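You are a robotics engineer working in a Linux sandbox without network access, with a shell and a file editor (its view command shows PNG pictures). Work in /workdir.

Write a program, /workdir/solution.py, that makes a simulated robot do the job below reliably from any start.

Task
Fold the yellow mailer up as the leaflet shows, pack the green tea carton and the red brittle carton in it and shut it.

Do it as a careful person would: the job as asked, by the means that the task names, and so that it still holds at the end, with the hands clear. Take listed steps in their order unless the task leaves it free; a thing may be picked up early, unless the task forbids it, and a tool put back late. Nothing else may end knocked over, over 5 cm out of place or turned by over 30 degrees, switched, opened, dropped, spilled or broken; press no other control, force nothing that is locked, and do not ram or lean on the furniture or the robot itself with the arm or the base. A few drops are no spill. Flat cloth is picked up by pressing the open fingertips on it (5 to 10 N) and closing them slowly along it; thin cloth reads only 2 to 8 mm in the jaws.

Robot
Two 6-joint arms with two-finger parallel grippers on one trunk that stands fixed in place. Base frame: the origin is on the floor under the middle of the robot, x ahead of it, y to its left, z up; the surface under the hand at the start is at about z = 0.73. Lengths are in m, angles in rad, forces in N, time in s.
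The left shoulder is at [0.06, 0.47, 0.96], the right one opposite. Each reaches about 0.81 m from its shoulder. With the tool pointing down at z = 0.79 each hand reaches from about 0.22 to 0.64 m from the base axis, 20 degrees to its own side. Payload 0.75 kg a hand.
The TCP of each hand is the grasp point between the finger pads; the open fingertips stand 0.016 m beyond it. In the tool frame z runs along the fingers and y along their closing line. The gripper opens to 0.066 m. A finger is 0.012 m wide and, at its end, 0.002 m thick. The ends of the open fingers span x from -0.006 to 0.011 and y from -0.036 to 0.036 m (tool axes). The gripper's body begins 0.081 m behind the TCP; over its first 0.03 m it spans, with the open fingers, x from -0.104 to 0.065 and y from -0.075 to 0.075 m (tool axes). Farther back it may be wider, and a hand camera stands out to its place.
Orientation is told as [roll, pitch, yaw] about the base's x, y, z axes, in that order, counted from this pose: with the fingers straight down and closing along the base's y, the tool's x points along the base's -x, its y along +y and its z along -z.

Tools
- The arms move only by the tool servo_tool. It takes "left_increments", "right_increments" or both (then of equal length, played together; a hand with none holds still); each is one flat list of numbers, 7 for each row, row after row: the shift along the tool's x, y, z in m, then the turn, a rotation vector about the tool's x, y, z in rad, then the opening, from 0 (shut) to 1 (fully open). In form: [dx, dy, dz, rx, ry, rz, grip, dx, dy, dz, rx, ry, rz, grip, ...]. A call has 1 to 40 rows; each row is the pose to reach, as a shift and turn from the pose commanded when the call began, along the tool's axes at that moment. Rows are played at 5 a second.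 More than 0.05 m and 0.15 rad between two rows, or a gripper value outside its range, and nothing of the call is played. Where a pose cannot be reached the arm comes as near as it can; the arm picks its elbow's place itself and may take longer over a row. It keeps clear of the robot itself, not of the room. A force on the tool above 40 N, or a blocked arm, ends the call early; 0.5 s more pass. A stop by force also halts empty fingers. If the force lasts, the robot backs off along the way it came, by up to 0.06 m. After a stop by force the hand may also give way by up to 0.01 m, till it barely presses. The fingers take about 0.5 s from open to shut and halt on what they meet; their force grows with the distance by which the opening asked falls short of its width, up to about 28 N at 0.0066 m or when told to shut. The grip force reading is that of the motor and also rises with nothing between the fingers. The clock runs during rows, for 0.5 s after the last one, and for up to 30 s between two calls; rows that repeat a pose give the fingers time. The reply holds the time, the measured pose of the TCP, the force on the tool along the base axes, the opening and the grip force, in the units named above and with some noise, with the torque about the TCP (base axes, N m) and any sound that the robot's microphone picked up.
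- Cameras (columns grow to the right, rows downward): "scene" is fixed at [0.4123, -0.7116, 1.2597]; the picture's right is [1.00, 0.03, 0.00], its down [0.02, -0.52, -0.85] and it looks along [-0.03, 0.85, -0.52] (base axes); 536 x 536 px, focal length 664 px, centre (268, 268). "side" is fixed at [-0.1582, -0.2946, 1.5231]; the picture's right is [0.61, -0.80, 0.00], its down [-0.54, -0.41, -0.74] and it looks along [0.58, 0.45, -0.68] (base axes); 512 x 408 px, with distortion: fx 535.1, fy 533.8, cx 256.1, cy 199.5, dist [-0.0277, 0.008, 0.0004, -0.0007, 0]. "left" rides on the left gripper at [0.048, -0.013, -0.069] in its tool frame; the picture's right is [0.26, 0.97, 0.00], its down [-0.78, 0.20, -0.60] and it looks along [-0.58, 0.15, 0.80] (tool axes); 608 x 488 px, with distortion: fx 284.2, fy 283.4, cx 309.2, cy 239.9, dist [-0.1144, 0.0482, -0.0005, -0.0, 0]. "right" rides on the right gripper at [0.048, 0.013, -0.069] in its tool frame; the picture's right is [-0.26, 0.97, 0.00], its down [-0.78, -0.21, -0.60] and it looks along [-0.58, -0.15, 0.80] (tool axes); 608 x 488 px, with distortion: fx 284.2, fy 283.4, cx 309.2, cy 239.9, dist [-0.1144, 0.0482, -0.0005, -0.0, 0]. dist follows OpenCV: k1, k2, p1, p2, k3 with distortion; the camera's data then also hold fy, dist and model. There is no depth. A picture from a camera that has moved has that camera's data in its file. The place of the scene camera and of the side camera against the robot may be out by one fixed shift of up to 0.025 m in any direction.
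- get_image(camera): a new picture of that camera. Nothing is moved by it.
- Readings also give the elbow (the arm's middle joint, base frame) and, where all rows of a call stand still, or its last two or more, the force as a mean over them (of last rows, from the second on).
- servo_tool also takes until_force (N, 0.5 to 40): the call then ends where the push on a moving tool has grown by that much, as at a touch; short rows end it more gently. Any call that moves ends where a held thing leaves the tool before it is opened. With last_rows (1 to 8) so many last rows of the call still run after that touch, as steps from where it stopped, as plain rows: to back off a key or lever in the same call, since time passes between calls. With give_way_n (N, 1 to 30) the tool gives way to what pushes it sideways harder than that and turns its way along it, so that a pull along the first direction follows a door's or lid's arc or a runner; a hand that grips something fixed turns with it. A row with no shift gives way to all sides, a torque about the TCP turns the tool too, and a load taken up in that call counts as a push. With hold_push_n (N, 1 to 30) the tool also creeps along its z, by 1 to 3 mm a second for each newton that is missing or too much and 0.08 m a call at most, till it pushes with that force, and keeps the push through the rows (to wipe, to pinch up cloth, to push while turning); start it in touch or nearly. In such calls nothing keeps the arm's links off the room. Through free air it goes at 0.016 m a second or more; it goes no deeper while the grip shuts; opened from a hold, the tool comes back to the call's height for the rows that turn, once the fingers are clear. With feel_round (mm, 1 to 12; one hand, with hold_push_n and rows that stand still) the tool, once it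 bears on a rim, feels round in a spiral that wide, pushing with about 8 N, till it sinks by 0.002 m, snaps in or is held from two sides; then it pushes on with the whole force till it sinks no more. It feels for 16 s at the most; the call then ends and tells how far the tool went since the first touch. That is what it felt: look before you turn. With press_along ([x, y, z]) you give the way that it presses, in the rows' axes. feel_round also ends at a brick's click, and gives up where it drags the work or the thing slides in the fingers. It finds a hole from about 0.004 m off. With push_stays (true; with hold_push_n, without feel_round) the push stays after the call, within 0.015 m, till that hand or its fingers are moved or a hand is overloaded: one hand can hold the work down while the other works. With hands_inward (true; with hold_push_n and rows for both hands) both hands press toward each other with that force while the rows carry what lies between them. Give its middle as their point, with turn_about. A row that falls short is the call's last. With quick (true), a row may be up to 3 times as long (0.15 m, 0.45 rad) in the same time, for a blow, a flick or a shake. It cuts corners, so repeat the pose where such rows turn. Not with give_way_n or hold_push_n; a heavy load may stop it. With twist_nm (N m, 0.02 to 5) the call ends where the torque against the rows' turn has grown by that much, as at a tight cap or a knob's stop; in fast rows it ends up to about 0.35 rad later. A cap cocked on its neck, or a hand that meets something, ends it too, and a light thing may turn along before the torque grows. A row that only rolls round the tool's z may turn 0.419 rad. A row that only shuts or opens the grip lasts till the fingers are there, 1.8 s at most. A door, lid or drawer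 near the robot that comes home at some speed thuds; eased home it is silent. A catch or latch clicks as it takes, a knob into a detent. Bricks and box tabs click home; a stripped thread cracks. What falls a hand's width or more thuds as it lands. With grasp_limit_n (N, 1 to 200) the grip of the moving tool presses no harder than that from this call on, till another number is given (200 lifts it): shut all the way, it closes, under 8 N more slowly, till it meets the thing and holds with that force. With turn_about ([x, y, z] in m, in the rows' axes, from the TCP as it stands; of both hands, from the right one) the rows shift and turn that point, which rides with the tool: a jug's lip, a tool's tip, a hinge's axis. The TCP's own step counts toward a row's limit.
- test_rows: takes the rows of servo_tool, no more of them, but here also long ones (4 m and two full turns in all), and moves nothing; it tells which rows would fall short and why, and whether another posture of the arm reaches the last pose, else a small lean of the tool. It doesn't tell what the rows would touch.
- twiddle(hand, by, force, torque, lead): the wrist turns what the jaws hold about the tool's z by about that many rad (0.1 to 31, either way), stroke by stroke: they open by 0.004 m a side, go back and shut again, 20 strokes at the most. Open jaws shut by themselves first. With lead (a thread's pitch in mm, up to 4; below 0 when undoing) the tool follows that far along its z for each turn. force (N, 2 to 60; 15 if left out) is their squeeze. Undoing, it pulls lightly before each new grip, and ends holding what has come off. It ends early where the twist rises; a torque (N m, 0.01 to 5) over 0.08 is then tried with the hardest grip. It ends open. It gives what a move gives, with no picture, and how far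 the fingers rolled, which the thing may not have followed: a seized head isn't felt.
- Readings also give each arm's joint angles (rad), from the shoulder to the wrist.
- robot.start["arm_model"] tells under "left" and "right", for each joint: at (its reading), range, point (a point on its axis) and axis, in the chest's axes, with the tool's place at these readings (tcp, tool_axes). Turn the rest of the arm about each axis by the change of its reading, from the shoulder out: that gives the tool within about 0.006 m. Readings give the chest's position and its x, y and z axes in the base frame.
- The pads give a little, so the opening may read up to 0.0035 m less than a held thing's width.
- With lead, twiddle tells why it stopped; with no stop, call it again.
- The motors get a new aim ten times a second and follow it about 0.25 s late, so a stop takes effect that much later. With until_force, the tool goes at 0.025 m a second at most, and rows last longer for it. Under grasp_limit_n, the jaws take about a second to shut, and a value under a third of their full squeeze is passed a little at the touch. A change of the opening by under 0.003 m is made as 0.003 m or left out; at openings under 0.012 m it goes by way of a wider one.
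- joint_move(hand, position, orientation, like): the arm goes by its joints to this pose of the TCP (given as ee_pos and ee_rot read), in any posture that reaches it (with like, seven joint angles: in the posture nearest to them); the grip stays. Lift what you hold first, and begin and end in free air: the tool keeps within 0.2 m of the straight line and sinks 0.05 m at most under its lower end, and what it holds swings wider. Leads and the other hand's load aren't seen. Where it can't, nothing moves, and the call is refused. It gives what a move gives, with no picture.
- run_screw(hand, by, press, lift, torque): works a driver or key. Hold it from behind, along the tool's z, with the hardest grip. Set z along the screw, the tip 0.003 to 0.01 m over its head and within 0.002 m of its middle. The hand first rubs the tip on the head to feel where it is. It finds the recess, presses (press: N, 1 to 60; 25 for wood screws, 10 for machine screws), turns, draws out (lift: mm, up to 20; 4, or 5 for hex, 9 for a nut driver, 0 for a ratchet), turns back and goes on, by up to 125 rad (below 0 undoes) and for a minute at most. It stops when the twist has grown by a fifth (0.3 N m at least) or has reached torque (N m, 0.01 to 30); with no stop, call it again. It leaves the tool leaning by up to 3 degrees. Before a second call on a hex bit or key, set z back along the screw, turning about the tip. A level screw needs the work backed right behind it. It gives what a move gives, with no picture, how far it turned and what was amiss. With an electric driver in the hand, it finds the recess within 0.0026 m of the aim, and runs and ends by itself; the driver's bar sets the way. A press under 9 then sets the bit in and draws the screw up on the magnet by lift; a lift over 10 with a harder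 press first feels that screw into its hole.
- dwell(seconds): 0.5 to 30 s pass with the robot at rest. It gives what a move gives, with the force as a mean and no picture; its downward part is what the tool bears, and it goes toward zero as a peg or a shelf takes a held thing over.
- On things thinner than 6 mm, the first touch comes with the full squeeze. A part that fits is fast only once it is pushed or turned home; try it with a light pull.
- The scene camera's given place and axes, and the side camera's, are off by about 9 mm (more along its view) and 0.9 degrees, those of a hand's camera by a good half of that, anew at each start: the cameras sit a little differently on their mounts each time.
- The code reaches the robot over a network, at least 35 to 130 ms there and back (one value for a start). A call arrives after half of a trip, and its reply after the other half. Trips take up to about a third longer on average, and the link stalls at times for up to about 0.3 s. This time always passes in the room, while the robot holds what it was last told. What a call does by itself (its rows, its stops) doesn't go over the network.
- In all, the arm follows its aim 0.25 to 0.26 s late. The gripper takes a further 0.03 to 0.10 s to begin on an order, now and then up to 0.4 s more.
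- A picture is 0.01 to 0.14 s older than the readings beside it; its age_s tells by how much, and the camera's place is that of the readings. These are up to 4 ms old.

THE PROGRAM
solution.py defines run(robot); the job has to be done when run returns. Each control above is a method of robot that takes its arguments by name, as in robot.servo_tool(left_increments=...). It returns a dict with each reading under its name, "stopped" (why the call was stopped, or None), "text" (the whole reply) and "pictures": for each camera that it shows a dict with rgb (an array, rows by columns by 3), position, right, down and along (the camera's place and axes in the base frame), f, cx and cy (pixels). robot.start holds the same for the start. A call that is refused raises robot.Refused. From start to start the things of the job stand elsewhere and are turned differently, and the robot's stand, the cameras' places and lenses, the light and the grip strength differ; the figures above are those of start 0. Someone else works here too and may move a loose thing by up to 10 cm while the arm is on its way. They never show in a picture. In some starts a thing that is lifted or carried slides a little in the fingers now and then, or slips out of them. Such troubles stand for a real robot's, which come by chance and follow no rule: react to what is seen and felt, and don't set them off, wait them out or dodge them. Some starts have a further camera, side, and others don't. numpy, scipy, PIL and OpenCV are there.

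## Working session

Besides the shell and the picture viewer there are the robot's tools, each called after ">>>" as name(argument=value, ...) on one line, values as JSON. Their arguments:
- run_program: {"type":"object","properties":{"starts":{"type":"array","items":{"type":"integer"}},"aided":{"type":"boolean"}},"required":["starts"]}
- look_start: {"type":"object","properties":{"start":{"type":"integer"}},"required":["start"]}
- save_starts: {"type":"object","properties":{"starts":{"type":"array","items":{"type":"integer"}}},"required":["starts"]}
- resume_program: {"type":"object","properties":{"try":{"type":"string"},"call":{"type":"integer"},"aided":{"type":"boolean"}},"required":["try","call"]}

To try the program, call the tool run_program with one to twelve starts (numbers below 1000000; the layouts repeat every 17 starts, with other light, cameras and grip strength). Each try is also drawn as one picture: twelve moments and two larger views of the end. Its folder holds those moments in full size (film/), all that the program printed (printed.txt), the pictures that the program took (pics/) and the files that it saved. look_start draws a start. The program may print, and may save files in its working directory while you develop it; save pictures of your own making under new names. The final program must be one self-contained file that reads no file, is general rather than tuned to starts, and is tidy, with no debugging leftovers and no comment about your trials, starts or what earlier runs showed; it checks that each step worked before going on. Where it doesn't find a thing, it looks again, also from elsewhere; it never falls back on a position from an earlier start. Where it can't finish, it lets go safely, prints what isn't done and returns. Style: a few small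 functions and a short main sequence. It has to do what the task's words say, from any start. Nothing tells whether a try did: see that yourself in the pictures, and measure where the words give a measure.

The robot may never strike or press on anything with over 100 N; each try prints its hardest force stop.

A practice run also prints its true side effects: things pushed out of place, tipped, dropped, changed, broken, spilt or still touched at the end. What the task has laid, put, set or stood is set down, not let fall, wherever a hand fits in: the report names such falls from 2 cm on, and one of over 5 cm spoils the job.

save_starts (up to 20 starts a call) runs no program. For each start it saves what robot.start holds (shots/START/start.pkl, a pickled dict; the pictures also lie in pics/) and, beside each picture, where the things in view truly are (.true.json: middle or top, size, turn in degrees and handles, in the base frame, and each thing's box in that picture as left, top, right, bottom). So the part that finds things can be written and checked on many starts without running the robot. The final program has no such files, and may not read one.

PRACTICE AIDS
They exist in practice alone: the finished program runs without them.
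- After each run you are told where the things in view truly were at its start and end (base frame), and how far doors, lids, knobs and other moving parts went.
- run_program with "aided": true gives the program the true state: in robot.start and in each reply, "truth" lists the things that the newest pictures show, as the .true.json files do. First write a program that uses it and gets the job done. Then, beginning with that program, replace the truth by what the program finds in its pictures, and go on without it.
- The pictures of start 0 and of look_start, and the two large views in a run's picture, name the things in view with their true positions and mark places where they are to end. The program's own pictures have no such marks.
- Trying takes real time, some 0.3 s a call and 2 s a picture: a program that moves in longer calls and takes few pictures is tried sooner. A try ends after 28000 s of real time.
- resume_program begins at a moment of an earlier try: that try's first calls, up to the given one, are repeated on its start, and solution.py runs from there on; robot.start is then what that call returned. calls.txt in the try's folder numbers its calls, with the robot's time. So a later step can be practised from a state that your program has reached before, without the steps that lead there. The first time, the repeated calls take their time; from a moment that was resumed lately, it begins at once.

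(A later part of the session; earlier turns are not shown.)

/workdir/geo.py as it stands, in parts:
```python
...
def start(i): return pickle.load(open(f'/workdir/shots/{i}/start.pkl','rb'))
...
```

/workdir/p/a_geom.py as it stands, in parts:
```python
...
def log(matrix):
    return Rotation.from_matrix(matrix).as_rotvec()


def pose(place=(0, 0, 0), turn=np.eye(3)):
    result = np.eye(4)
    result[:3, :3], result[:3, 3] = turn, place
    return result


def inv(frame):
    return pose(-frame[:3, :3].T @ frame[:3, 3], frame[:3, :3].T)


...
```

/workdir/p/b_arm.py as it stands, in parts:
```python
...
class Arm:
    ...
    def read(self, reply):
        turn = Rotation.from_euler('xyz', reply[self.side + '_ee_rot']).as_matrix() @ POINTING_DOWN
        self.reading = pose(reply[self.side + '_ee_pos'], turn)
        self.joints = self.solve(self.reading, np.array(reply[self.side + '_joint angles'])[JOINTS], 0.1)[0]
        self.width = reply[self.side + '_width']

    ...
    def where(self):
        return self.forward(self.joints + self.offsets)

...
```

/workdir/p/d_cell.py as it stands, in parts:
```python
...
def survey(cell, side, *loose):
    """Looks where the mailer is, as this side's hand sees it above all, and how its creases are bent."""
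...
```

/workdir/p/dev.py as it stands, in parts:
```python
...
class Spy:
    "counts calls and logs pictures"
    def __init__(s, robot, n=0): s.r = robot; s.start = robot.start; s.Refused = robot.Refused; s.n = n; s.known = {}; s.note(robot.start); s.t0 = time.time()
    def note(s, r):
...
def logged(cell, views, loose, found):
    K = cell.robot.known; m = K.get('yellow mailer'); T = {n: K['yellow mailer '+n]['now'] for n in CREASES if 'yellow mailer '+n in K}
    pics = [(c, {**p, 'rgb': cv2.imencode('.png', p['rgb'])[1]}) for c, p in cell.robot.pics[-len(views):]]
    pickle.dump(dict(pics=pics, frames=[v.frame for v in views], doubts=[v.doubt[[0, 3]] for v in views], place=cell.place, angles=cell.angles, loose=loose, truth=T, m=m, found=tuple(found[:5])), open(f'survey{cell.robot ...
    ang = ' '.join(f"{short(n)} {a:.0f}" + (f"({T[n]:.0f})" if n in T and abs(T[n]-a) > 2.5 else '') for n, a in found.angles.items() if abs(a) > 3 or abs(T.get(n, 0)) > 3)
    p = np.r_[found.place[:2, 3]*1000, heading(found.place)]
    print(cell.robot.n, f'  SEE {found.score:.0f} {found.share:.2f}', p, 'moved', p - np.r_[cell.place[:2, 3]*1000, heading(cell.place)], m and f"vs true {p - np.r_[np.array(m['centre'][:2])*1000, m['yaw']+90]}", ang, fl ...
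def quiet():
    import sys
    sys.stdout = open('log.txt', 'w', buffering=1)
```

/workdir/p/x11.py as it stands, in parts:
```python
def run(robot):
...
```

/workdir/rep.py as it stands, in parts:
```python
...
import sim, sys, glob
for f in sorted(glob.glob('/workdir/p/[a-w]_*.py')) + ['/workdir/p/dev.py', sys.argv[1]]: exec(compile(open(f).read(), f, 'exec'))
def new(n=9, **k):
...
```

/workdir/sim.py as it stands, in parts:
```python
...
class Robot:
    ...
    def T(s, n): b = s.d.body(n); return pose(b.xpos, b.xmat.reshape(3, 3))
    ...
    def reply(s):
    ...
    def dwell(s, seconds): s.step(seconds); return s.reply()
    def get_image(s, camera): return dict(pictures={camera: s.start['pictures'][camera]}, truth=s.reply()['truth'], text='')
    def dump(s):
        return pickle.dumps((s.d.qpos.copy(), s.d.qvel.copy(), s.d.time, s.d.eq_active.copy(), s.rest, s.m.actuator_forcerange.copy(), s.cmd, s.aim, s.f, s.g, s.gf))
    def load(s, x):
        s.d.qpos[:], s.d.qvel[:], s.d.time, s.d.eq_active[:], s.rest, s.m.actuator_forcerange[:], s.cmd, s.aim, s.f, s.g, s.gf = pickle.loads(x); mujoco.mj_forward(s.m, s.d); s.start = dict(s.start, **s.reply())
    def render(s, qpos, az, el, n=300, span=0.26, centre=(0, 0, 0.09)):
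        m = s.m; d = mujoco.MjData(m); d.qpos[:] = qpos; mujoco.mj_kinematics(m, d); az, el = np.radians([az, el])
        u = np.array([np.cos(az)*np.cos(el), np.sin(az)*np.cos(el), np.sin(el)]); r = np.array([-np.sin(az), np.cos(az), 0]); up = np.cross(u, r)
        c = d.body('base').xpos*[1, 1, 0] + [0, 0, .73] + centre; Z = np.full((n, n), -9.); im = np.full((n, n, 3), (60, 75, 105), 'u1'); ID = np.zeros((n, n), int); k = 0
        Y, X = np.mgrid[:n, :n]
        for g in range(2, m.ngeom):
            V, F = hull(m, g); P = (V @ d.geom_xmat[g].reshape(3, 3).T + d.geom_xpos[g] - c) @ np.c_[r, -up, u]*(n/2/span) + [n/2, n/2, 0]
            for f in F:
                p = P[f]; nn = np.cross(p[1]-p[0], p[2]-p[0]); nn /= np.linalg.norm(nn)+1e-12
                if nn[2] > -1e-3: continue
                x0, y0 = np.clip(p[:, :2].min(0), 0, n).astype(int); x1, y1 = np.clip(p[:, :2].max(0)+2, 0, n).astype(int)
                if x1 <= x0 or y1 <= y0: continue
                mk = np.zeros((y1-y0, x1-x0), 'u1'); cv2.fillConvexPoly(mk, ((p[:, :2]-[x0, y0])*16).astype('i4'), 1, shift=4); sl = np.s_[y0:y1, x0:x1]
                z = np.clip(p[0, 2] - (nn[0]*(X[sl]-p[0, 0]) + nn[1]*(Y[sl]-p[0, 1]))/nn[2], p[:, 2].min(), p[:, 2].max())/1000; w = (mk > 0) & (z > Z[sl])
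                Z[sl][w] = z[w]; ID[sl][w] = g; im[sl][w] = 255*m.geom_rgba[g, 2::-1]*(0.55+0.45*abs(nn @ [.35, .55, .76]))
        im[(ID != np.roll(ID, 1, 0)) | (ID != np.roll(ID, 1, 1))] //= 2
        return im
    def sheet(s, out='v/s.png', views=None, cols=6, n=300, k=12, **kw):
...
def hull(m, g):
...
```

>>> run_program(starts=[0,2,4,7,16], aided=true)

```text
start 0: the program crashed; ended at 0 s after 1 calls; force stops 0; side effects: none; picture: runs/031_start0/film.png
truly, at the start (base frame, m): yellow mailer middle [0.307, 0.149, 0.731], turned -114.0 degrees; green tea carton middle [0.305, 0.492, 0.739], turned 93.0 degrees; yellow mailer inside top [0.311, 0.147, 0.733], turned -114.0 degrees; red brittle carton middle [0.423, -0.198, 0.738], turned 137.0 degrees; yellow mailer right outer wall middle [0.256, 0.033, 0.731], turned to -0.0 degrees (shut 90.0, open 0.0); yellow mailer right wall top middle [0.242, 0.001, 0.731], turned to 0.0 degrees (shut 90.0, open 0.0); yellow mailer right back ear middle [0.341, 0.008, 0.731], turned to 0.0 degrees (shut 90.0, open 0.0); yellow mailer right inner wall middle [0.227, -0.032, 0.731], turned to 0.0 degrees (shut 90.0, open 0.0); yellow mailer right front ear middle [0.18, 0.079, 0.731], turned to -0.0 degrees (shut 90.0, open 0.0); yellow mailer back wall middle [0.388, 0.113, 0.731], turned to -0.0 degrees (shut 90.0, open 0.0); yellow mailer right lid wing middle [0.426, -0.02, 0.731], turned to 0.0 degrees (shut 90.0, open 0.0); yellow mailer front wall middle [0.226, 0.185, 0.731], turned to 0.0 degrees (shut 90.0, open 0.0); yellow mailer lid middle [0.468, 0.078, 0.731], turned to -0.0 degrees (shut 90.0, open 0.0); yellow mailer left inner wall middle [0.386, 0.329, 0.731], turned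 to 0.0 degrees (shut 90.0, open 0.0); yellow mailer left front ear middle [0.273, 0.289, 0.731], turned to -0.0 degrees (shut 90.0, open 0.0); yellow mailer left wall top middle [0.372, 0.297, 0.731], turned to 0.0 degrees (shut 90.0, open 0.0)
truly, at the end (base frame, m): yellow mailer middle [0.307, 0.149, 0.731], turned -114.0 degrees; green tea carton middle [0.305, 0.492, 0.739], turned 93.0 degrees; yellow mailer inside top [0.311, 0.147, 0.733], turned -114.0 degrees; red brittle carton middle [0.423, -0.198, 0.738], turned 137.0 degrees; yellow mailer right outer wall middle [0.256, 0.033, 0.731], turned to -0.0 degrees (shut 90.0, open 0.0); yellow mailer right wall top middle [0.242, 0.001, 0.731], turned to 0.0 degrees (shut 90.0, open 0.0); yellow mailer right back ear middle [0.341, 0.008, 0.731], turned to 0.0 degrees (shut 90.0, open 0.0); yellow mailer right inner wall middle [0.227, -0.032, 0.731], turned to 0.0 degrees (shut 90.0, open 0.0); yellow mailer right front ear middle [0.18, 0.079, 0.731], turned to -0.0 degrees (shut 90.0, open 0.0); yellow mailer back wall middle [0.388, 0.113, 0.731], turned to -0.0 degrees (shut 90.0, open 0.0); yellow mailer right lid wing middle [0.426, -0.02, 0.731], turned to 0.0 degrees (shut 90.0, open 0.0); yellow mailer front wall middle [0.226, 0.185, 0.731], turned to 0.0 degrees (shut 90.0, open 0.0); yellow mailer lid middle [0.468, 0.078, 0.731], turned to -0.0 degrees (shut 90.0, open 0.0); yellow mailer left inner wall middle [0.386, 0.329, 0.731], turned to 0.0 degrees (shut 90.0, open 0.0); yellow mailer left front ear middle [0.273, 0.289, 0.731], turned to -0.0 degrees (shut 90.0, open 0.0); yellow mailer left wall top middle [0.372, 0.297, 0.731], turned to 0.0 degrees (shut 90.0, open 0.0)
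truly, parts that move: yellow mailer right outer wall turns from 90 (shut) to 0 (open) degrees: -0 at the start, -0 to -0 on the way, -0 at the end; yellow mailer right wall top turns from 90 (shut) to 0 (open) degrees: 0 at the start, 0 to 0 on the way, 0 at the end; yellow mailer right back ear turns from 90 (shut) to 0 (open) degrees: 0 at the start, 0 to 0 on the way, 0 at the end; yellow mailer right inner wall turns from 90 (shut) to 0 (open) degrees: 0 at the start, 0 to 0 on the way, 0 at the end; yellow mailer right front ear turns from 90 (shut) to 0 (open) degrees: -0 at the start, -0 to -0 on the way, -0 at the end; yellow mailer back wall turns from 90 (shut) to 0 (open) degrees: -0 at the start, -0 to -0 on the way, -0 at the end; yellow mailer right lid wing turns from 90 (shut) to 0 (open) degrees: 0 at the start, 0 to 0 on the way, 0 at the end; yellow mailer front wall turns from 90 (shut) to 0 (open) degrees: 0 at the start, 0 to 0 on the way, 0 at the end
Traceback (most recent call last):
  File "solution.py", line 945, in run
    cell = Cell(Spy(robot)); calibrate(cell); keep(cell, 'cal')
                             ~~~~~~~~~^^^^^^
  File "solution.py", line 632, in calibrate
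    place = cell.place = seek([cell.view(camera) for camera in (*cell.fixed, *SIDES)], FLAT)
                               ~~~~~~~~~^^^^^^^^
  File "solution.py", line 561, in view
    picture = self.robot.get_image(camera=camera)['pictures'][camera]
              ~~~~~~~~~~~~~~~~~~~~^^^^^^^^^^^^^^^
  File "solution.py", line 894, in f
    if k == 'get_image': s.pics = (getattr(s, 'pics', []) + [(kw['camera'], r['pictures'][kw['camera']])])[-4:]
                                   ~~~~~~~~~~~~~~~~~~~~~~~^~~~~~~~~~~~~~~~~~~~~~~~~~~~~~~~~~~~~~~~~~~~~~~
TypeError: unsupported operand type(s) for +: 'function' and 'list'

start 2: the program crashed; ended at 0 s after 1 calls; force stops 0; side effects: none; picture: runs/031_start2/film.png
truly, at the start (base frame, m): yellow mailer middle [0.352, 0.161, 0.731], turned -71.0 degrees; green tea carton middle [0.317, 0.508, 0.739], turned -63.0 degrees; yellow mailer inside top [0.356, 0.162, 0.733], turned -71.0 degrees; red brittle carton middle [0.522, -0.138, 0.738], turned 7.0 degrees; yellow mailer right front ear middle [0.307, 0.024, 0.731], turned to -0.0 degrees (shut 90.0, open 0.0); yellow mailer right outer wall middle [0.393, 0.042, 0.731], turned to -0.0 degrees (shut 90.0, open 0.0); yellow mailer front wall middle [0.268, 0.132, 0.731], turned to 0.0 degrees (shut 90.0, open 0.0); yellow mailer right wall top middle [0.405, 0.008, 0.731], turned to 0.0 degrees (shut 90.0, open 0.0); yellow mailer right inner wall middle [0.416, -0.026, 0.731], turned to 0.0 degrees (shut 90.0, open 0.0); yellow mailer left inner wall middle [0.288, 0.347, 0.731], turned to 0.0 degrees (shut 90.0, open 0.0); yellow mailer left wall top middle [0.3, 0.314, 0.731], turned to 0.0 degrees (shut 90.0, open 0.0); yellow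 mailer left back ear middle [0.398, 0.298, 0.731], turned to 0.0 degrees (shut 90.0, open 0.0); yellow mailer right back ear middle [0.473, 0.081, 0.731], turned to 0.0 degrees (shut 90.0, open 0.0); yellow mailer left outer wall middle [0.311, 0.28, 0.731], turned to -0.0 degrees (shut 90.0, open 0.0); yellow mailer left lid wing middle [0.485, 0.318, 0.731], turned to -0.0 degrees (shut 90.0, open 0.0); yellow mailer left front ear middle [0.232, 0.241, 0.731], turned to -0.0 degrees (shut 90.0, open 0.0)
truly, at the end (base frame, m): yellow mailer middle [0.352, 0.161, 0.731], turned -71.0 degrees; green tea carton middle [0.317, 0.508, 0.739], turned -63.0 degrees; yellow mailer inside top [0.356, 0.162, 0.733], turned -71.0 degrees; red brittle carton middle [0.522, -0.138, 0.738], turned 7.0 degrees; yellow mailer right front ear middle [0.307, 0.024, 0.731], turned to -0.0 degrees (shut 90.0, open 0.0); yellow mailer right outer wall middle [0.393, 0.042, 0.731], turned to -0.0 degrees (shut 90.0, open 0.0); yellow mailer front wall middle [0.268, 0.132, 0.731], turned to 0.0 degrees (shut 90.0, open 0.0); yellow mailer right wall top middle [0.405, 0.008, 0.731], turned to 0.0 degrees (shut 90.0, open 0.0); yellow mailer right inner wall middle [0.416, -0.026, 0.731], turned to 0.0 degrees (shut 90.0, open 0.0); yellow mailer left inner wall middle [0.288, 0.347, 0.731], turned to 0.0 degrees (shut 90.0, open 0.0); yellow mailer left wall top middle [0.3, 0.314, 0.731], turned to 0.0 degrees (shut 90.0, open 0.0); yellow mailer left back ear middle [0.398, 0.298, 0.731], turned to 0.0 degrees (shut 90.0, open 0.0); yellow mailer right back ear middle [0.473, 0.081, 0.731], turned to 0.0 degrees (shut 90.0, open 0.0); yellow mailer left outer wall middle [0.311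, 0.28, 0.731], turned to -0.0 degrees (shut 90.0, open 0.0); yellow mailer left lid wing middle [0.485, 0.318, 0.731], turned to -0.0 degrees (shut 90.0, open 0.0); yellow mailer left front ear middle [0.232, 0.241, 0.731], turned to -0.0 degrees (shut 90.0, open 0.0)
truly, parts that move: yellow mailer right front ear turns from 90 (shut) to 0 (open) degrees: -0 at the start, -0 to -0 on the way, -0 at the end; yellow mailer right outer wall turns from 90 (shut) to 0 (open) degrees: -0 at the start, -0 to -0 on the way, -0 at the end; yellow mailer front wall turns from 90 (shut) to 0 (open) degrees: 0 at the start, 0 to 0 on the way, 0 at the end; yellow mailer right wall top turns from 90 (shut) to 0 (open) degrees: 0 at the start, 0 to 0 on the way, 0 at the end; yellow mailer right inner wall turns from 90 (shut) to 0 (open) degrees: 0 at the start, 0 to 0 on the way, 0 at the end; yellow mailer left inner wall turns from 90 (shut) to 0 (open) degrees: 0 at the start, 0 to 0 on the way, 0 at the end; yellow mailer left wall top turns from 90 (shut) to 0 (open) degrees: 0 at the start, 0 to 0 on the way, 0 at the end; yellow mailer left back ear turns from 90 (shut) to 0 (open) degrees: 0 at the start, 0 to 0 on the way, 0 at the end
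Traceback (most recent call last):
  File "solution.py", line 945, in run
    cell = Cell(Spy(robot)); calibrate(cell); keep(cell, 'cal')
                             ~~~~~~~~~^^^^^^
  File "solution.py", line 632, in calibrate
    place = cell.place = seek([cell.view(camera) for camera in (*cell.fixed, *SIDES)], FLAT)
                               ~~~~~~~~~^^^^^^^^
  File "solution.py", line 561, in view
    picture = self.robot.get_image(camera=camera)['pictures'][camera]
              ~~~~~~~~~~~~~~~~~~~~^^^^^^^^^^^^^^^
  File "solution.py", line 894, in f
    if k == 'get_image': s.pics = (getattr(s, 'pics', []) + [(kw['camera'], r['pictures'][kw['camera']])])[-4:]
                                   ~~~~~~~~~~~~~~~~~~~~~~~^~~~~~~~~~~~~~~~~~~~~~~~~~~~~~~~~~~~~~~~~~~~~~~
TypeError: unsupported operand type(s) for +: 'function' and 'list'

start 4: the program crashed; ended at 0 s after 1 calls; force stops 0; side effects: none; picture: runs/031_start4/film.png
truly, at the start (base frame, m): yellow mailer middle [0.328, 0.17, 0.731], turned -83.0 degrees; green tea carton middle [0.412, 0.495, 0.739], turned 140.0 degrees; yellow mailer inside top [0.332, 0.171, 0.733], turned -83.0 degrees; red brittle carton middle [0.463, -0.147, 0.738], turned -22.0 degrees; yellow mailer right inner wall middle [0.35, -0.025, 0.731], turned to 0.0 degrees (shut 90.0, open 0.0); yellow mailer right wall top middle [0.346, 0.01, 0.731], turned to 0.0 degrees (shut 90.0, open 0.0); yellow mailer right outer wall middle [0.342, 0.045, 0.731], turned to -0.0 degrees (shut 90.0, open 0.0); yellow mailer left inner wall middle [0.305, 0.366, 0.731], turned to 0.0 degrees (shut 90.0, open 0.0); yellow mailer left wall top middle [0.309, 0.331, 0.731], turned to 0.0 degrees (shut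 90.0, open 0.0); yellow mailer right back ear middle [0.428, 0.066, 0.731], turned to 0.0 degrees (shut 90.0, open 0.0); yellow mailer right front ear middle [0.254, 0.046, 0.731], turned to -0.0 degrees (shut 90.0, open 0.0); yellow mailer left back ear middle [0.402, 0.295, 0.731], turned to 0.0 degrees (shut 90.0, open 0.0); yellow mailer left outer wall middle [0.314, 0.296, 0.731], turned to -0.0 degrees (shut 90.0, open 0.0); yellow mailer left lid wing middle [0.491, 0.296, 0.731], turned to -0.0 degrees (shut 90.0, open 0.0); yellow mailer left front ear middle [0.228, 0.275, 0.731], turned to -0.0 degrees (shut 90.0, open 0.0); yellow mailer right lid wing middle [0.515, 0.085, 0.731], turned to 0.0 degrees (shut 90.0, open 0.0)
truly, at the end (base frame, m): yellow mailer middle [0.328, 0.17, 0.731], turned -83.0 degrees; green tea carton middle [0.412, 0.495, 0.739], turned 140.0 degrees; yellow mailer inside top [0.332, 0.171, 0.733], turned -83.0 degrees; red brittle carton middle [0.463, -0.147, 0.738], turned -22.0 degrees; yellow mailer right inner wall middle [0.35, -0.025, 0.731], turned to 0.0 degrees (shut 90.0, open 0.0); yellow mailer right wall top middle [0.346, 0.01, 0.731], turned to 0.0 degrees (shut 90.0, open 0.0); yellow mailer right outer wall middle [0.342, 0.045, 0.731], turned to -0.0 degrees (shut 90.0, open 0.0); yellow mailer left inner wall middle [0.305, 0.366, 0.731], turned to 0.0 degrees (shut 90.0, open 0.0); yellow mailer left wall top middle [0.309, 0.331, 0.731], turned to 0.0 degrees (shut 90.0, open 0.0); yellow mailer right back ear middle [0.428, 0.066, 0.731], turned to 0.0 degrees (shut 90.0, open 0.0); yellow mailer right front ear middle [0.254, 0.046, 0.731], turned to -0.0 degrees (shut 90.0, open 0.0); yellow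 mailer left back ear middle [0.402, 0.295, 0.731], turned to 0.0 degrees (shut 90.0, open 0.0); yellow mailer left outer wall middle [0.314, 0.296, 0.731], turned to -0.0 degrees (shut 90.0, open 0.0); yellow mailer left lid wing middle [0.491, 0.296, 0.731], turned to -0.0 degrees (shut 90.0, open 0.0); yellow mailer left front ear middle [0.228, 0.275, 0.731], turned to -0.0 degrees (shut 90.0, open 0.0); yellow mailer right lid wing middle [0.515, 0.085, 0.731], turned to 0.0 degrees (shut 90.0, open 0.0)
truly, parts that move: yellow mailer right inner wall turns from 90 (shut) to 0 (open) degrees: 0 at the start, 0 to 0 on the way, 0 at the end; yellow mailer right wall top turns from 90 (shut) to 0 (open) degrees: 0 at the start, 0 to 0 on the way, 0 at the end; yellow mailer right outer wall turns from 90 (shut) to 0 (open) degrees: -0 at the start, -0 to -0 on the way, -0 at the end; yellow mailer left inner wall turns from 90 (shut) to 0 (open) degrees: 0 at the start, 0 to 0 on the way, 0 at the end; yellow mailer left wall top turns from 90 (shut) to 0 (open) degrees: 0 at the start, 0 to 0 on the way, 0 at the end; yellow mailer right back ear turns from 90 (shut) to 0 (open) degrees: 0 at the start, 0 to 0 on the way, 0 at the end; yellow mailer right front ear turns from 90 (shut) to 0 (open) degrees: -0 at the start, -0 to -0 on the way, -0 at the end; yellow mailer left back ear turns from 90 (shut) to 0 (open) degrees: 0 at the start, 0 to 0 on the way, 0 at the end
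Traceback (most recent call last):
  File "solution.py", line 945, in run
    cell = Cell(Spy(robot)); calibrate(cell); keep(cell, 'cal')
                             ~~~~~~~~~^^^^^^
  File "solution.py", line 632, in calibrate
    place = cell.place = seek([cell.view(camera) for camera in (*cell.fixed, *SIDES)], FLAT)
                               ~~~~~~~~~^^^^^^^^
  File "solution.py", line 561, in view
    picture = self.robot.get_image(camera=camera)['pictures'][camera]
              ~~~~~~~~~~~~~~~~~~~~^^^^^^^^^^^^^^^
  File "solution.py", line 894, in f
    if k == 'get_image': s.pics = (getattr(s, 'pics', []) + [(kw['camera'], r['pictures'][kw['camera']])])[-4:]
                                   ~~~~~~~~~~~~~~~~~~~~~~~^~~~~~~~~~~~~~~~~~~~~~~~~~~~~~~~~~~~~~~~~~~~~~~
TypeError: unsupported operand type(s) for +: 'function' and 'list'

start 7: the program crashed; ended at 0 s after 1 calls; force stops 0; side effects: none; picture: runs/031_start7/film.png
truly, at the start (base frame, m): yellow mailer middle [0.402, 0.142, 0.731], turned -75.0 degrees; green tea carton middle [0.455, 0.463, 0.739], turned 60.0 degrees; yellow mailer inside top [0.406, 0.143, 0.733], turned -75.0 degrees; red brittle carton middle [0.383, -0.189, 0.738], turned -31.0 degrees; yellow mailer right front ear middle [0.348, 0.008, 0.731], turned to -0.0 degrees (shut 90.0, open 0.0); yellow mailer front wall middle [0.317, 0.118, 0.731], turned to 0.0 degrees (shut 90.0, open 0.0); yellow mailer right outer wall middle [0.436, 0.02, 0.731], turned to -0.0 degrees (shut 90.0, open 0.0); yellow mailer right wall top middle [0.445, -0.014, 0.731], turned to 0.0 degrees (shut 90.0, open 0.0); yellow mailer right inner wall middle [0.455, -0.048, 0.731], turned to 0.0 degrees (shut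 90.0, open 0.0); yellow mailer left inner wall middle [0.35, 0.332, 0.731], turned to 0.0 degrees (shut 90.0, open 0.0); yellow mailer left wall top middle [0.359, 0.298, 0.731], turned to 0.0 degrees (shut 90.0, open 0.0); yellow mailer left front ear middle [0.287, 0.229, 0.731], turned to -0.0 degrees (shut 90.0, open 0.0); yellow mailer left back ear middle [0.456, 0.276, 0.731], turned to 0.0 degrees (shut 90.0, open 0.0); yellow mailer right back ear middle [0.517, 0.054, 0.731], turned to 0.0 degrees (shut 90.0, open 0.0); yellow mailer left outer wall middle [0.369, 0.263, 0.731], turned to -0.0 degrees (shut 90.0, open 0.0); yellow mailer left lid wing middle [0.544, 0.291, 0.731], turned to -0.0 degrees (shut 90.0, open 0.0)
truly, at the end (base frame, m): yellow mailer middle [0.402, 0.142, 0.731], turned -75.0 degrees; green tea carton middle [0.455, 0.463, 0.739], turned 60.0 degrees; yellow mailer inside top [0.406, 0.143, 0.733], turned -75.0 degrees; red brittle carton middle [0.383, -0.189, 0.738], turned -31.0 degrees; yellow mailer right front ear middle [0.348, 0.008, 0.731], turned to -0.0 degrees (shut 90.0, open 0.0); yellow mailer front wall middle [0.317, 0.118, 0.731], turned to 0.0 degrees (shut 90.0, open 0.0); yellow mailer right outer wall middle [0.436, 0.02, 0.731], turned to -0.0 degrees (shut 90.0, open 0.0); yellow mailer right wall top middle [0.445, -0.014, 0.731], turned to 0.0 degrees (shut 90.0, open 0.0); yellow mailer right inner wall middle [0.455, -0.048, 0.731], turned to 0.0 degrees (shut 90.0, open 0.0); yellow mailer left inner wall middle [0.35, 0.332, 0.731], turned to 0.0 degrees (shut 90.0, open 0.0); yellow mailer left wall top middle [0.359, 0.298, 0.731], turned to 0.0 degrees (shut 90.0, open 0.0); yellow mailer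 left front ear middle [0.287, 0.229, 0.731], turned to -0.0 degrees (shut 90.0, open 0.0); yellow mailer left back ear middle [0.456, 0.276, 0.731], turned to 0.0 degrees (shut 90.0, open 0.0); yellow mailer right back ear middle [0.517, 0.054, 0.731], turned to 0.0 degrees (shut 90.0, open 0.0); yellow mailer left outer wall middle [0.369, 0.263, 0.731], turned to -0.0 degrees (shut 90.0, open 0.0); yellow mailer left lid wing middle [0.544, 0.291, 0.731], turned to -0.0 degrees (shut 90.0, open 0.0)
truly, parts that move: yellow mailer right front ear turns from 90 (shut) to 0 (open) degrees: -0 at the start, -0 to -0 on the way, -0 at the end; yellow mailer front wall turns from 90 (shut) to 0 (open) degrees: 0 at the start, 0 to 0 on the way, 0 at the end; yellow mailer right outer wall turns from 90 (shut) to 0 (open) degrees: -0 at the start, -0 to -0 on the way, -0 at the end; yellow mailer right wall top turns from 90 (shut) to 0 (open) degrees: 0 at the start, 0 to 0 on the way, 0 at the end; yellow mailer right inner wall turns from 90 (shut) to 0 (open) degrees: 0 at the start, 0 to 0 on the way, 0 at the end; yellow mailer left inner wall turns from 90 (shut) to 0 (open) degrees: 0 at the start, 0 to 0 on the way, 0 at the end; yellow mailer left wall top turns from 90 (shut) to 0 (open) degrees: 0 at the start, 0 to 0 on the way, 0 at the end; yellow mailer left front ear turns from 90 (shut) to 0 (open) degrees: -0 at the start, -0 to -0 on the way, -0 at the end
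Traceback (most recent call last):
  File "solution.py", line 945, in run
    cell = Cell(Spy(robot)); calibrate(cell); keep(cell, 'cal')
                             ~~~~~~~~~^^^^^^
  File "solution.py", line 632, in calibrate
    place = cell.place = seek([cell.view(camera) for camera in (*cell.fixed, *SIDES)], FLAT)
                               ~~~~~~~~~^^^^^^^^
  File "solution.py", line 561, in view
    picture = self.robot.get_image(camera=camera)['pictures'][camera]
              ~~~~~~~~~~~~~~~~~~~~^^^^^^^^^^^^^^^
  File "solution.py", line 894, in f
    if k == 'get_image': s.pics = (getattr(s, 'pics', []) + [(kw['camera'], r['pictures'][kw['camera']])])[-4:]
                                   ~~~~~~~~~~~~~~~~~~~~~~~^~~~~~~~~~~~~~~~~~~~~~~~~~~~~~~~~~~~~~~~~~~~~~~
TypeError: unsupported operand type(s) for +: 'function' and 'list'

start 16: the program crashed; ended at 0 s after 1 calls; force stops 0; side effects: none; picture: runs/031_start16/film.png
truly, at the start (base frame, m): yellow mailer middle [0.319, 0.116, 0.731], turned -104.0 degrees; green tea carton middle [0.356, 0.514, 0.739], turned 146.0 degrees; yellow mailer inside top [0.323, 0.115, 0.733], turned -104.0 degrees; red brittle carton middle [0.37, -0.18, 0.738], turned -123.0 degrees; yellow mailer right outer wall middle [0.288, -0.006, 0.731], turned to -0.0 degrees (shut 90.0, open 0.0); yellow mailer right wall top middle [0.279, -0.041, 0.731], turned to 0.0 degrees (shut 90.0, open 0.0); yellow mailer left inner wall middle [0.368, 0.307, 0.731], turned to 0.0 degrees (shut 90.0, open 0.0); yellow mailer right inner wall middle [0.27, -0.075, 0.731], turned to 0.0 degrees (shut 90.0, open 0.0); yellow mailer left wall top middle [0.359, 0.272, 0.731], turned to 0.0 degrees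 (shut 90.0, open 0.0); yellow mailer right back ear middle [0.375, -0.018, 0.731], turned to 0.0 degrees (shut 90.0, open 0.0); yellow mailer right front ear middle [0.205, 0.026, 0.731], turned to -0.0 degrees (shut 90.0, open 0.0); yellow mailer left outer wall middle [0.35, 0.238, 0.731], turned to -0.0 degrees (shut 90.0, open 0.0); yellow mailer left back ear middle [0.432, 0.205, 0.731], turned to 0.0 degrees (shut 90.0, open 0.0); yellow mailer left front ear middle [0.263, 0.249, 0.731], turned to -0.0 degrees (shut 90.0, open 0.0); yellow mailer back wall middle [0.405, 0.093, 0.731], turned to -0.0 degrees (shut 90.0, open 0.0); yellow mailer front wall middle [0.233, 0.138, 0.731], turned to 0.0 degrees (shut 90.0, open 0.0)
truly, at the end (base frame, m): yellow mailer middle [0.319, 0.116, 0.731], turned -104.0 degrees; green tea carton middle [0.356, 0.514, 0.739], turned 146.0 degrees; yellow mailer inside top [0.323, 0.115, 0.733], turned -104.0 degrees; red brittle carton middle [0.37, -0.18, 0.738], turned -123.0 degrees; yellow mailer right outer wall middle [0.288, -0.006, 0.731], turned to -0.0 degrees (shut 90.0, open 0.0); yellow mailer right wall top middle [0.279, -0.041, 0.731], turned to 0.0 degrees (shut 90.0, open 0.0); yellow mailer left inner wall middle [0.368, 0.307, 0.731], turned to 0.0 degrees (shut 90.0, open 0.0); yellow mailer right inner wall middle [0.27, -0.075, 0.731], turned to 0.0 degrees (shut 90.0, open 0.0); yellow mailer left wall top middle [0.359, 0.272, 0.731], turned to 0.0 degrees (shut 90.0, open 0.0); yellow mailer right back ear middle [0.375, -0.018, 0.731], turned to 0.0 degrees (shut 90.0, open 0.0); yellow mailer right front ear middle [0.205, 0.026, 0.731], turned to -0.0 degrees (shut 90.0, open 0.0); yellow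 mailer left outer wall middle [0.35, 0.238, 0.731], turned to -0.0 degrees (shut 90.0, open 0.0); yellow mailer left back ear middle [0.432, 0.205, 0.731], turned to 0.0 degrees (shut 90.0, open 0.0); yellow mailer left front ear middle [0.263, 0.249, 0.731], turned to -0.0 degrees (shut 90.0, open 0.0); yellow mailer back wall middle [0.405, 0.093, 0.731], turned to -0.0 degrees (shut 90.0, open 0.0); yellow mailer front wall middle [0.233, 0.138, 0.731], turned to 0.0 degrees (shut 90.0, open 0.0)
truly, parts that move: yellow mailer right outer wall turns from 90 (shut) to 0 (open) degrees: -0 at the start, -0 to -0 on the way, -0 at the end; yellow mailer right wall top turns from 90 (shut) to 0 (open) degrees: 0 at the start, 0 to 0 on the way, 0 at the end; yellow mailer left inner wall turns from 90 (shut) to 0 (open) degrees: 0 at the start, 0 to 0 on the way, 0 at the end; yellow mailer right inner wall turns from 90 (shut) to 0 (open) degrees: 0 at the start, 0 to 0 on the way, 0 at the end; yellow mailer left wall top turns from 90 (shut) to 0 (open) degrees: 0 at the start, 0 to 0 on the way, 0 at the end; yellow mailer right back ear turns from 90 (shut) to 0 (open) degrees: 0 at the start, 0 to 0 on the way, 0 at the end; yellow mailer right front ear turns from 90 (shut) to 0 (open) degrees: -0 at the start, -0 to -0 on the way, -0 at the end; yellow mailer left outer wall turns from 90 (shut) to 0 (open) degrees: -0 at the start, -0 to -0 on the way, -0 at the end
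Traceback (most recent call last):
  File "solution.py", line 945, in run
    cell = Cell(Spy(robot)); calibrate(cell); keep(cell, 'cal')
                             ~~~~~~~~~^^^^^^
  File "solution.py", line 632, in calibrate
    place = cell.place = seek([cell.view(camera) for camera in (*cell.fixed, *SIDES)], FLAT)
                               ~~~~~~~~~^^^^^^^^
  File "solution.py", line 561, in view
    picture = self.robot.get_image(camera=camera)['pictures'][camera]
              ~~~~~~~~~~~~~~~~~~~~^^^^^^^^^^^^^^^
  File "solution.py", line 894, in f
    if k == 'get_image': s.pics = (getattr(s, 'pics', []) + [(kw['camera'], r['pictures'][kw['camera']])])[-4:]
                                   ~~~~~~~~~~~~~~~~~~~~~~~^~~~~~~~~~~~~~~~~~~~~~~~~~~~~~~~~~~~~~~~~~~~~~~
TypeError: unsupported operand type(s) for +: 'function' and 'list'
```

```bash
cd /workdir && python3 - <<'EOF'
s = open('p/dev.py').read()
s = s.replace("s.known = {}; s.note", "s.known = {}; s.pics = []; s.note").replace("(getattr(s, 'pics', []) + ", "(s.pics + ")
s = s.replace("""    import sys
    sys.stdout = open""", """    import sys
    if 'sim' not in sys.modules: sys.stdout = open""")
s = s.replace("open(f'survey{cell.robot.n:03d}.pkl', 'wb'))", "open('/tmp/survey.pkl' if 'dump' in dir(type(cell.robot.r)) else f'survey{cell.robot.n:03d}.pkl', 'wb'))")
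open('p/dev.py', 'w').write(s)
s = open('sim.py').read()
s = s.replace("""    def get_image(s, camera): return dict(pictures={camera: s.start['pictures'][camera]}, truth=s.reply()['truth'], text='')
""", """    def get_image(s, camera):
        p = dict(s.start['pictures'][camera]); C = pose(p['position'], Rot.from_matrix(np.array([p['right'], p['down'], p['along']]).T).as_matrix())
        if camera in s.kin: C = s.T(camera+' tool') @ inv(s.kin[camera].T0) @ C
        H, W = p['rgb'].shape[:2]; k = 2 if camera in s.kin else 1
        if camera not in _R:
            uv = (np.mgrid[:H//k, :W//k][::-1].reshape(2, -1).T+.5)*k-.5
            xy = cv2.undistortPoints(uv[:, None], np.array([[p['f'], 0, p['cx']], [0, p.get('fy', p['f']), p['cy']], [0, 0, 1.]]), np.array(p.get('dist', [0.]*5), float))[:, 0]
            _R[camera] = np.c_[xy, np.ones(len(xy))]
        rays = _R[camera] @ C[:3, :3].T; o = C[:3, 3]; m, d = s.m, s.d
        Z = np.where(rays[:, 2] < -1e-3, (.73-o[2])/np.minimum(rays[:, 2], -1e-3), 99); im = np.where((Z < 99)[:, None], [[95., 62, 44]], [[120., 120, 120]]); rn = rays/np.linalg.norm(rays, axis=1)[:, None]
        for g in range(1, m.ngeom):
            if m.geom(g).name == camera+' cam' or m.geom(g).name.split()[-1] in ('fore', 'upper') and camera in s.kin and m.geom(g).name.startswith(camera): continue
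            V = hull(m, g)[0] @ d.geom_xmat[g].reshape(3, 3).T + d.geom_xpos[g]; c = V.mean(0)-o; rad = np.linalg.norm(V-V.mean(0), axis=1).max(); dist = np.linalg.norm(c)
            ix = np.arange(len(rays)) if dist <= rad else np.flatnonzero(rn @ c > np.sqrt(dist**2-rad**2))
            if not len(ix): continue
            E = np.unique(ConvexHull(V).equations.round(6), axis=0); den = rays[ix] @ E[:, :3].T; t = -(E[:, :3] @ o + E[:, 3])/(den+1e-15)
            tin = np.where(den < 0, t, -9); face = tin.argmax(1); tin = tin.max(1); hit = (tin < np.where(den > 0, t, 99).min(1)) & (tin > 0) & (tin < Z[ix])
            col = m.geom_rgba[g, :3]*200 if m.geom_rgba[g, 0] > .6 or m.geom_rgba[g, 0] < .2 else np.full(3, 45.)
            Z[ix[hit]] = tin[hit]; im[ix[hit]] = col*(0.62+0.33*(E[face[hit], :3] @ [-.35, -.45, .8]))[:, None]
        p.update(rgb=cv2.resize(np.uint8(im).reshape(H//k, W//k, 3), (W, H)), position=C[:3, 3], right=C[:3, 0], down=C[:3, 1], along=C[:3, 2]); s.last = p['rgb']
        return dict(s.reply(), pictures={camera: p})
""")
s = s.replace("_H = {}", "_H = {}; _R = {}\nfrom scipy.spatial import ConvexHull")
s = s.replace("P = ear", "P = ear")
open('sim.py', 'w').write(s)
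EOF
time python3 rep.py p/x11.py "r = sim.Robot(0); run(r)" 2>&1 | cut -c1-220 | tail -40
```

```text
misfit [0.2 0.4 0.2 0.8 0.3 0.5 0.5 0.5 0.2 0.7 0.2 0.4]
30   SEE 200 0.74 [307.  123.2  -2.1] moved [ 1.2  3.2 -2.1] vs true [-0.9 -0.5 -0.1] 
31 t33 hold tip [ 181.2 -114.5    5.7] err [1.2 0.5 3.1] w -2 | [308.3 124.1] -2 | 
36   SEE 144 0.79 [307.6 123.6  -1.7] moved [0.6 0.5 0.4] vs true [-0.8 -0.6 -0.1] 
37 t40 pried tip [186.2  89.9  46.1] err [-0.8  2.5 -3. ] w 66 | [308.5 124.3] -2 | LLW 45
42   SEE 157 0.80 [307.6 123.9  -1.6] moved [0.  0.2 0.1] vs true [-0.9 -0.4 -0.1] LLW 20
44 t51 hold tip [-23.9 -68.4   7. ] err [1.1 1.6 4.4] w -2 | [309.2 126.8] -2 | LLW 20
46 t65 swung tip [ 14.   76.3 109.8] err [13.5  7.5  1. ] w 66 | [313.3 125.6] -5 tilt 1 | BW 97 lid 19 LOW -0.9 LLW 19 RFE 0.9 ROW 0.9
51   SEE 117 0.67 [314.5 124.4  -5.6] moved [ 7.   0.5 -4. ] vs true [ 0.1 -0.7 -0.1] BW 52 lid 3(7) LLW 18
58   SEE 207 0.71 [364.1 120.8  -0.6] moved [-2.9  0.8 -0.6] vs true [-0.8 -0.7 -0. ] BW 50 lid 5 LLW 19
60 t85 hold tip [ 28.2 -73.3   3.6] err [ 0.2 -0.3  1. ] w -2 | [365.3 122.2] -1 | BW 50 lid 7.1 LLW 19
65   SEE 185 0.81 [364.3 121.7  -0.6] moved [0.2 0.9 0. ] vs true [-1.1 -0.6 -0. ] BW 49 lid 6 LLW 20
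66 t92 pried tip [-66.9 -30.3  50.3] err [ 0.6  4.7 -5.2] w 66 | [371.6 122.8] -2 | FW 43 BW 50 lid 7.1 LLW 19
71   SEE 178 0.77 [370.4 122.4  -2.4] moved [ 6.1  0.7 -1.8] vs true [-1.2 -0.5 -0. ] FW 17 BW 49 lid 7 LLW 21
73 t107 over tip [ 18.8 -39.1  33.4] err [-1.5 -5.9  7.9] w 66 | [375.4 121.5] -3 | FW 149 BW 50 lid 7.1 LFE -11 LLW 19 RFE -10
78   SEE 159 0.71 [374.8 121.   -2.9] moved [ 4.4 -1.4 -0.5] vs true [-0.8 -0.5 -0. ] FW 87(90) BW 49 lid 6 LLW 21
   HITS {'right back ear/right finger1': 8.0, 'right back ear/right finger-1': 6.7, 'left outer wall/left finger1': 7.5, 'left outer wall/left finger-1': 8.9, 'right lid wing/right finger1': 14.0, 'right lid wing/right f
real	0m40.127s
user	0m49.610s
sys	0m0.514s
```

```bash
cd /workdir
./mkp p/x11.py
```

```text
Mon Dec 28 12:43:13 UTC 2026
```

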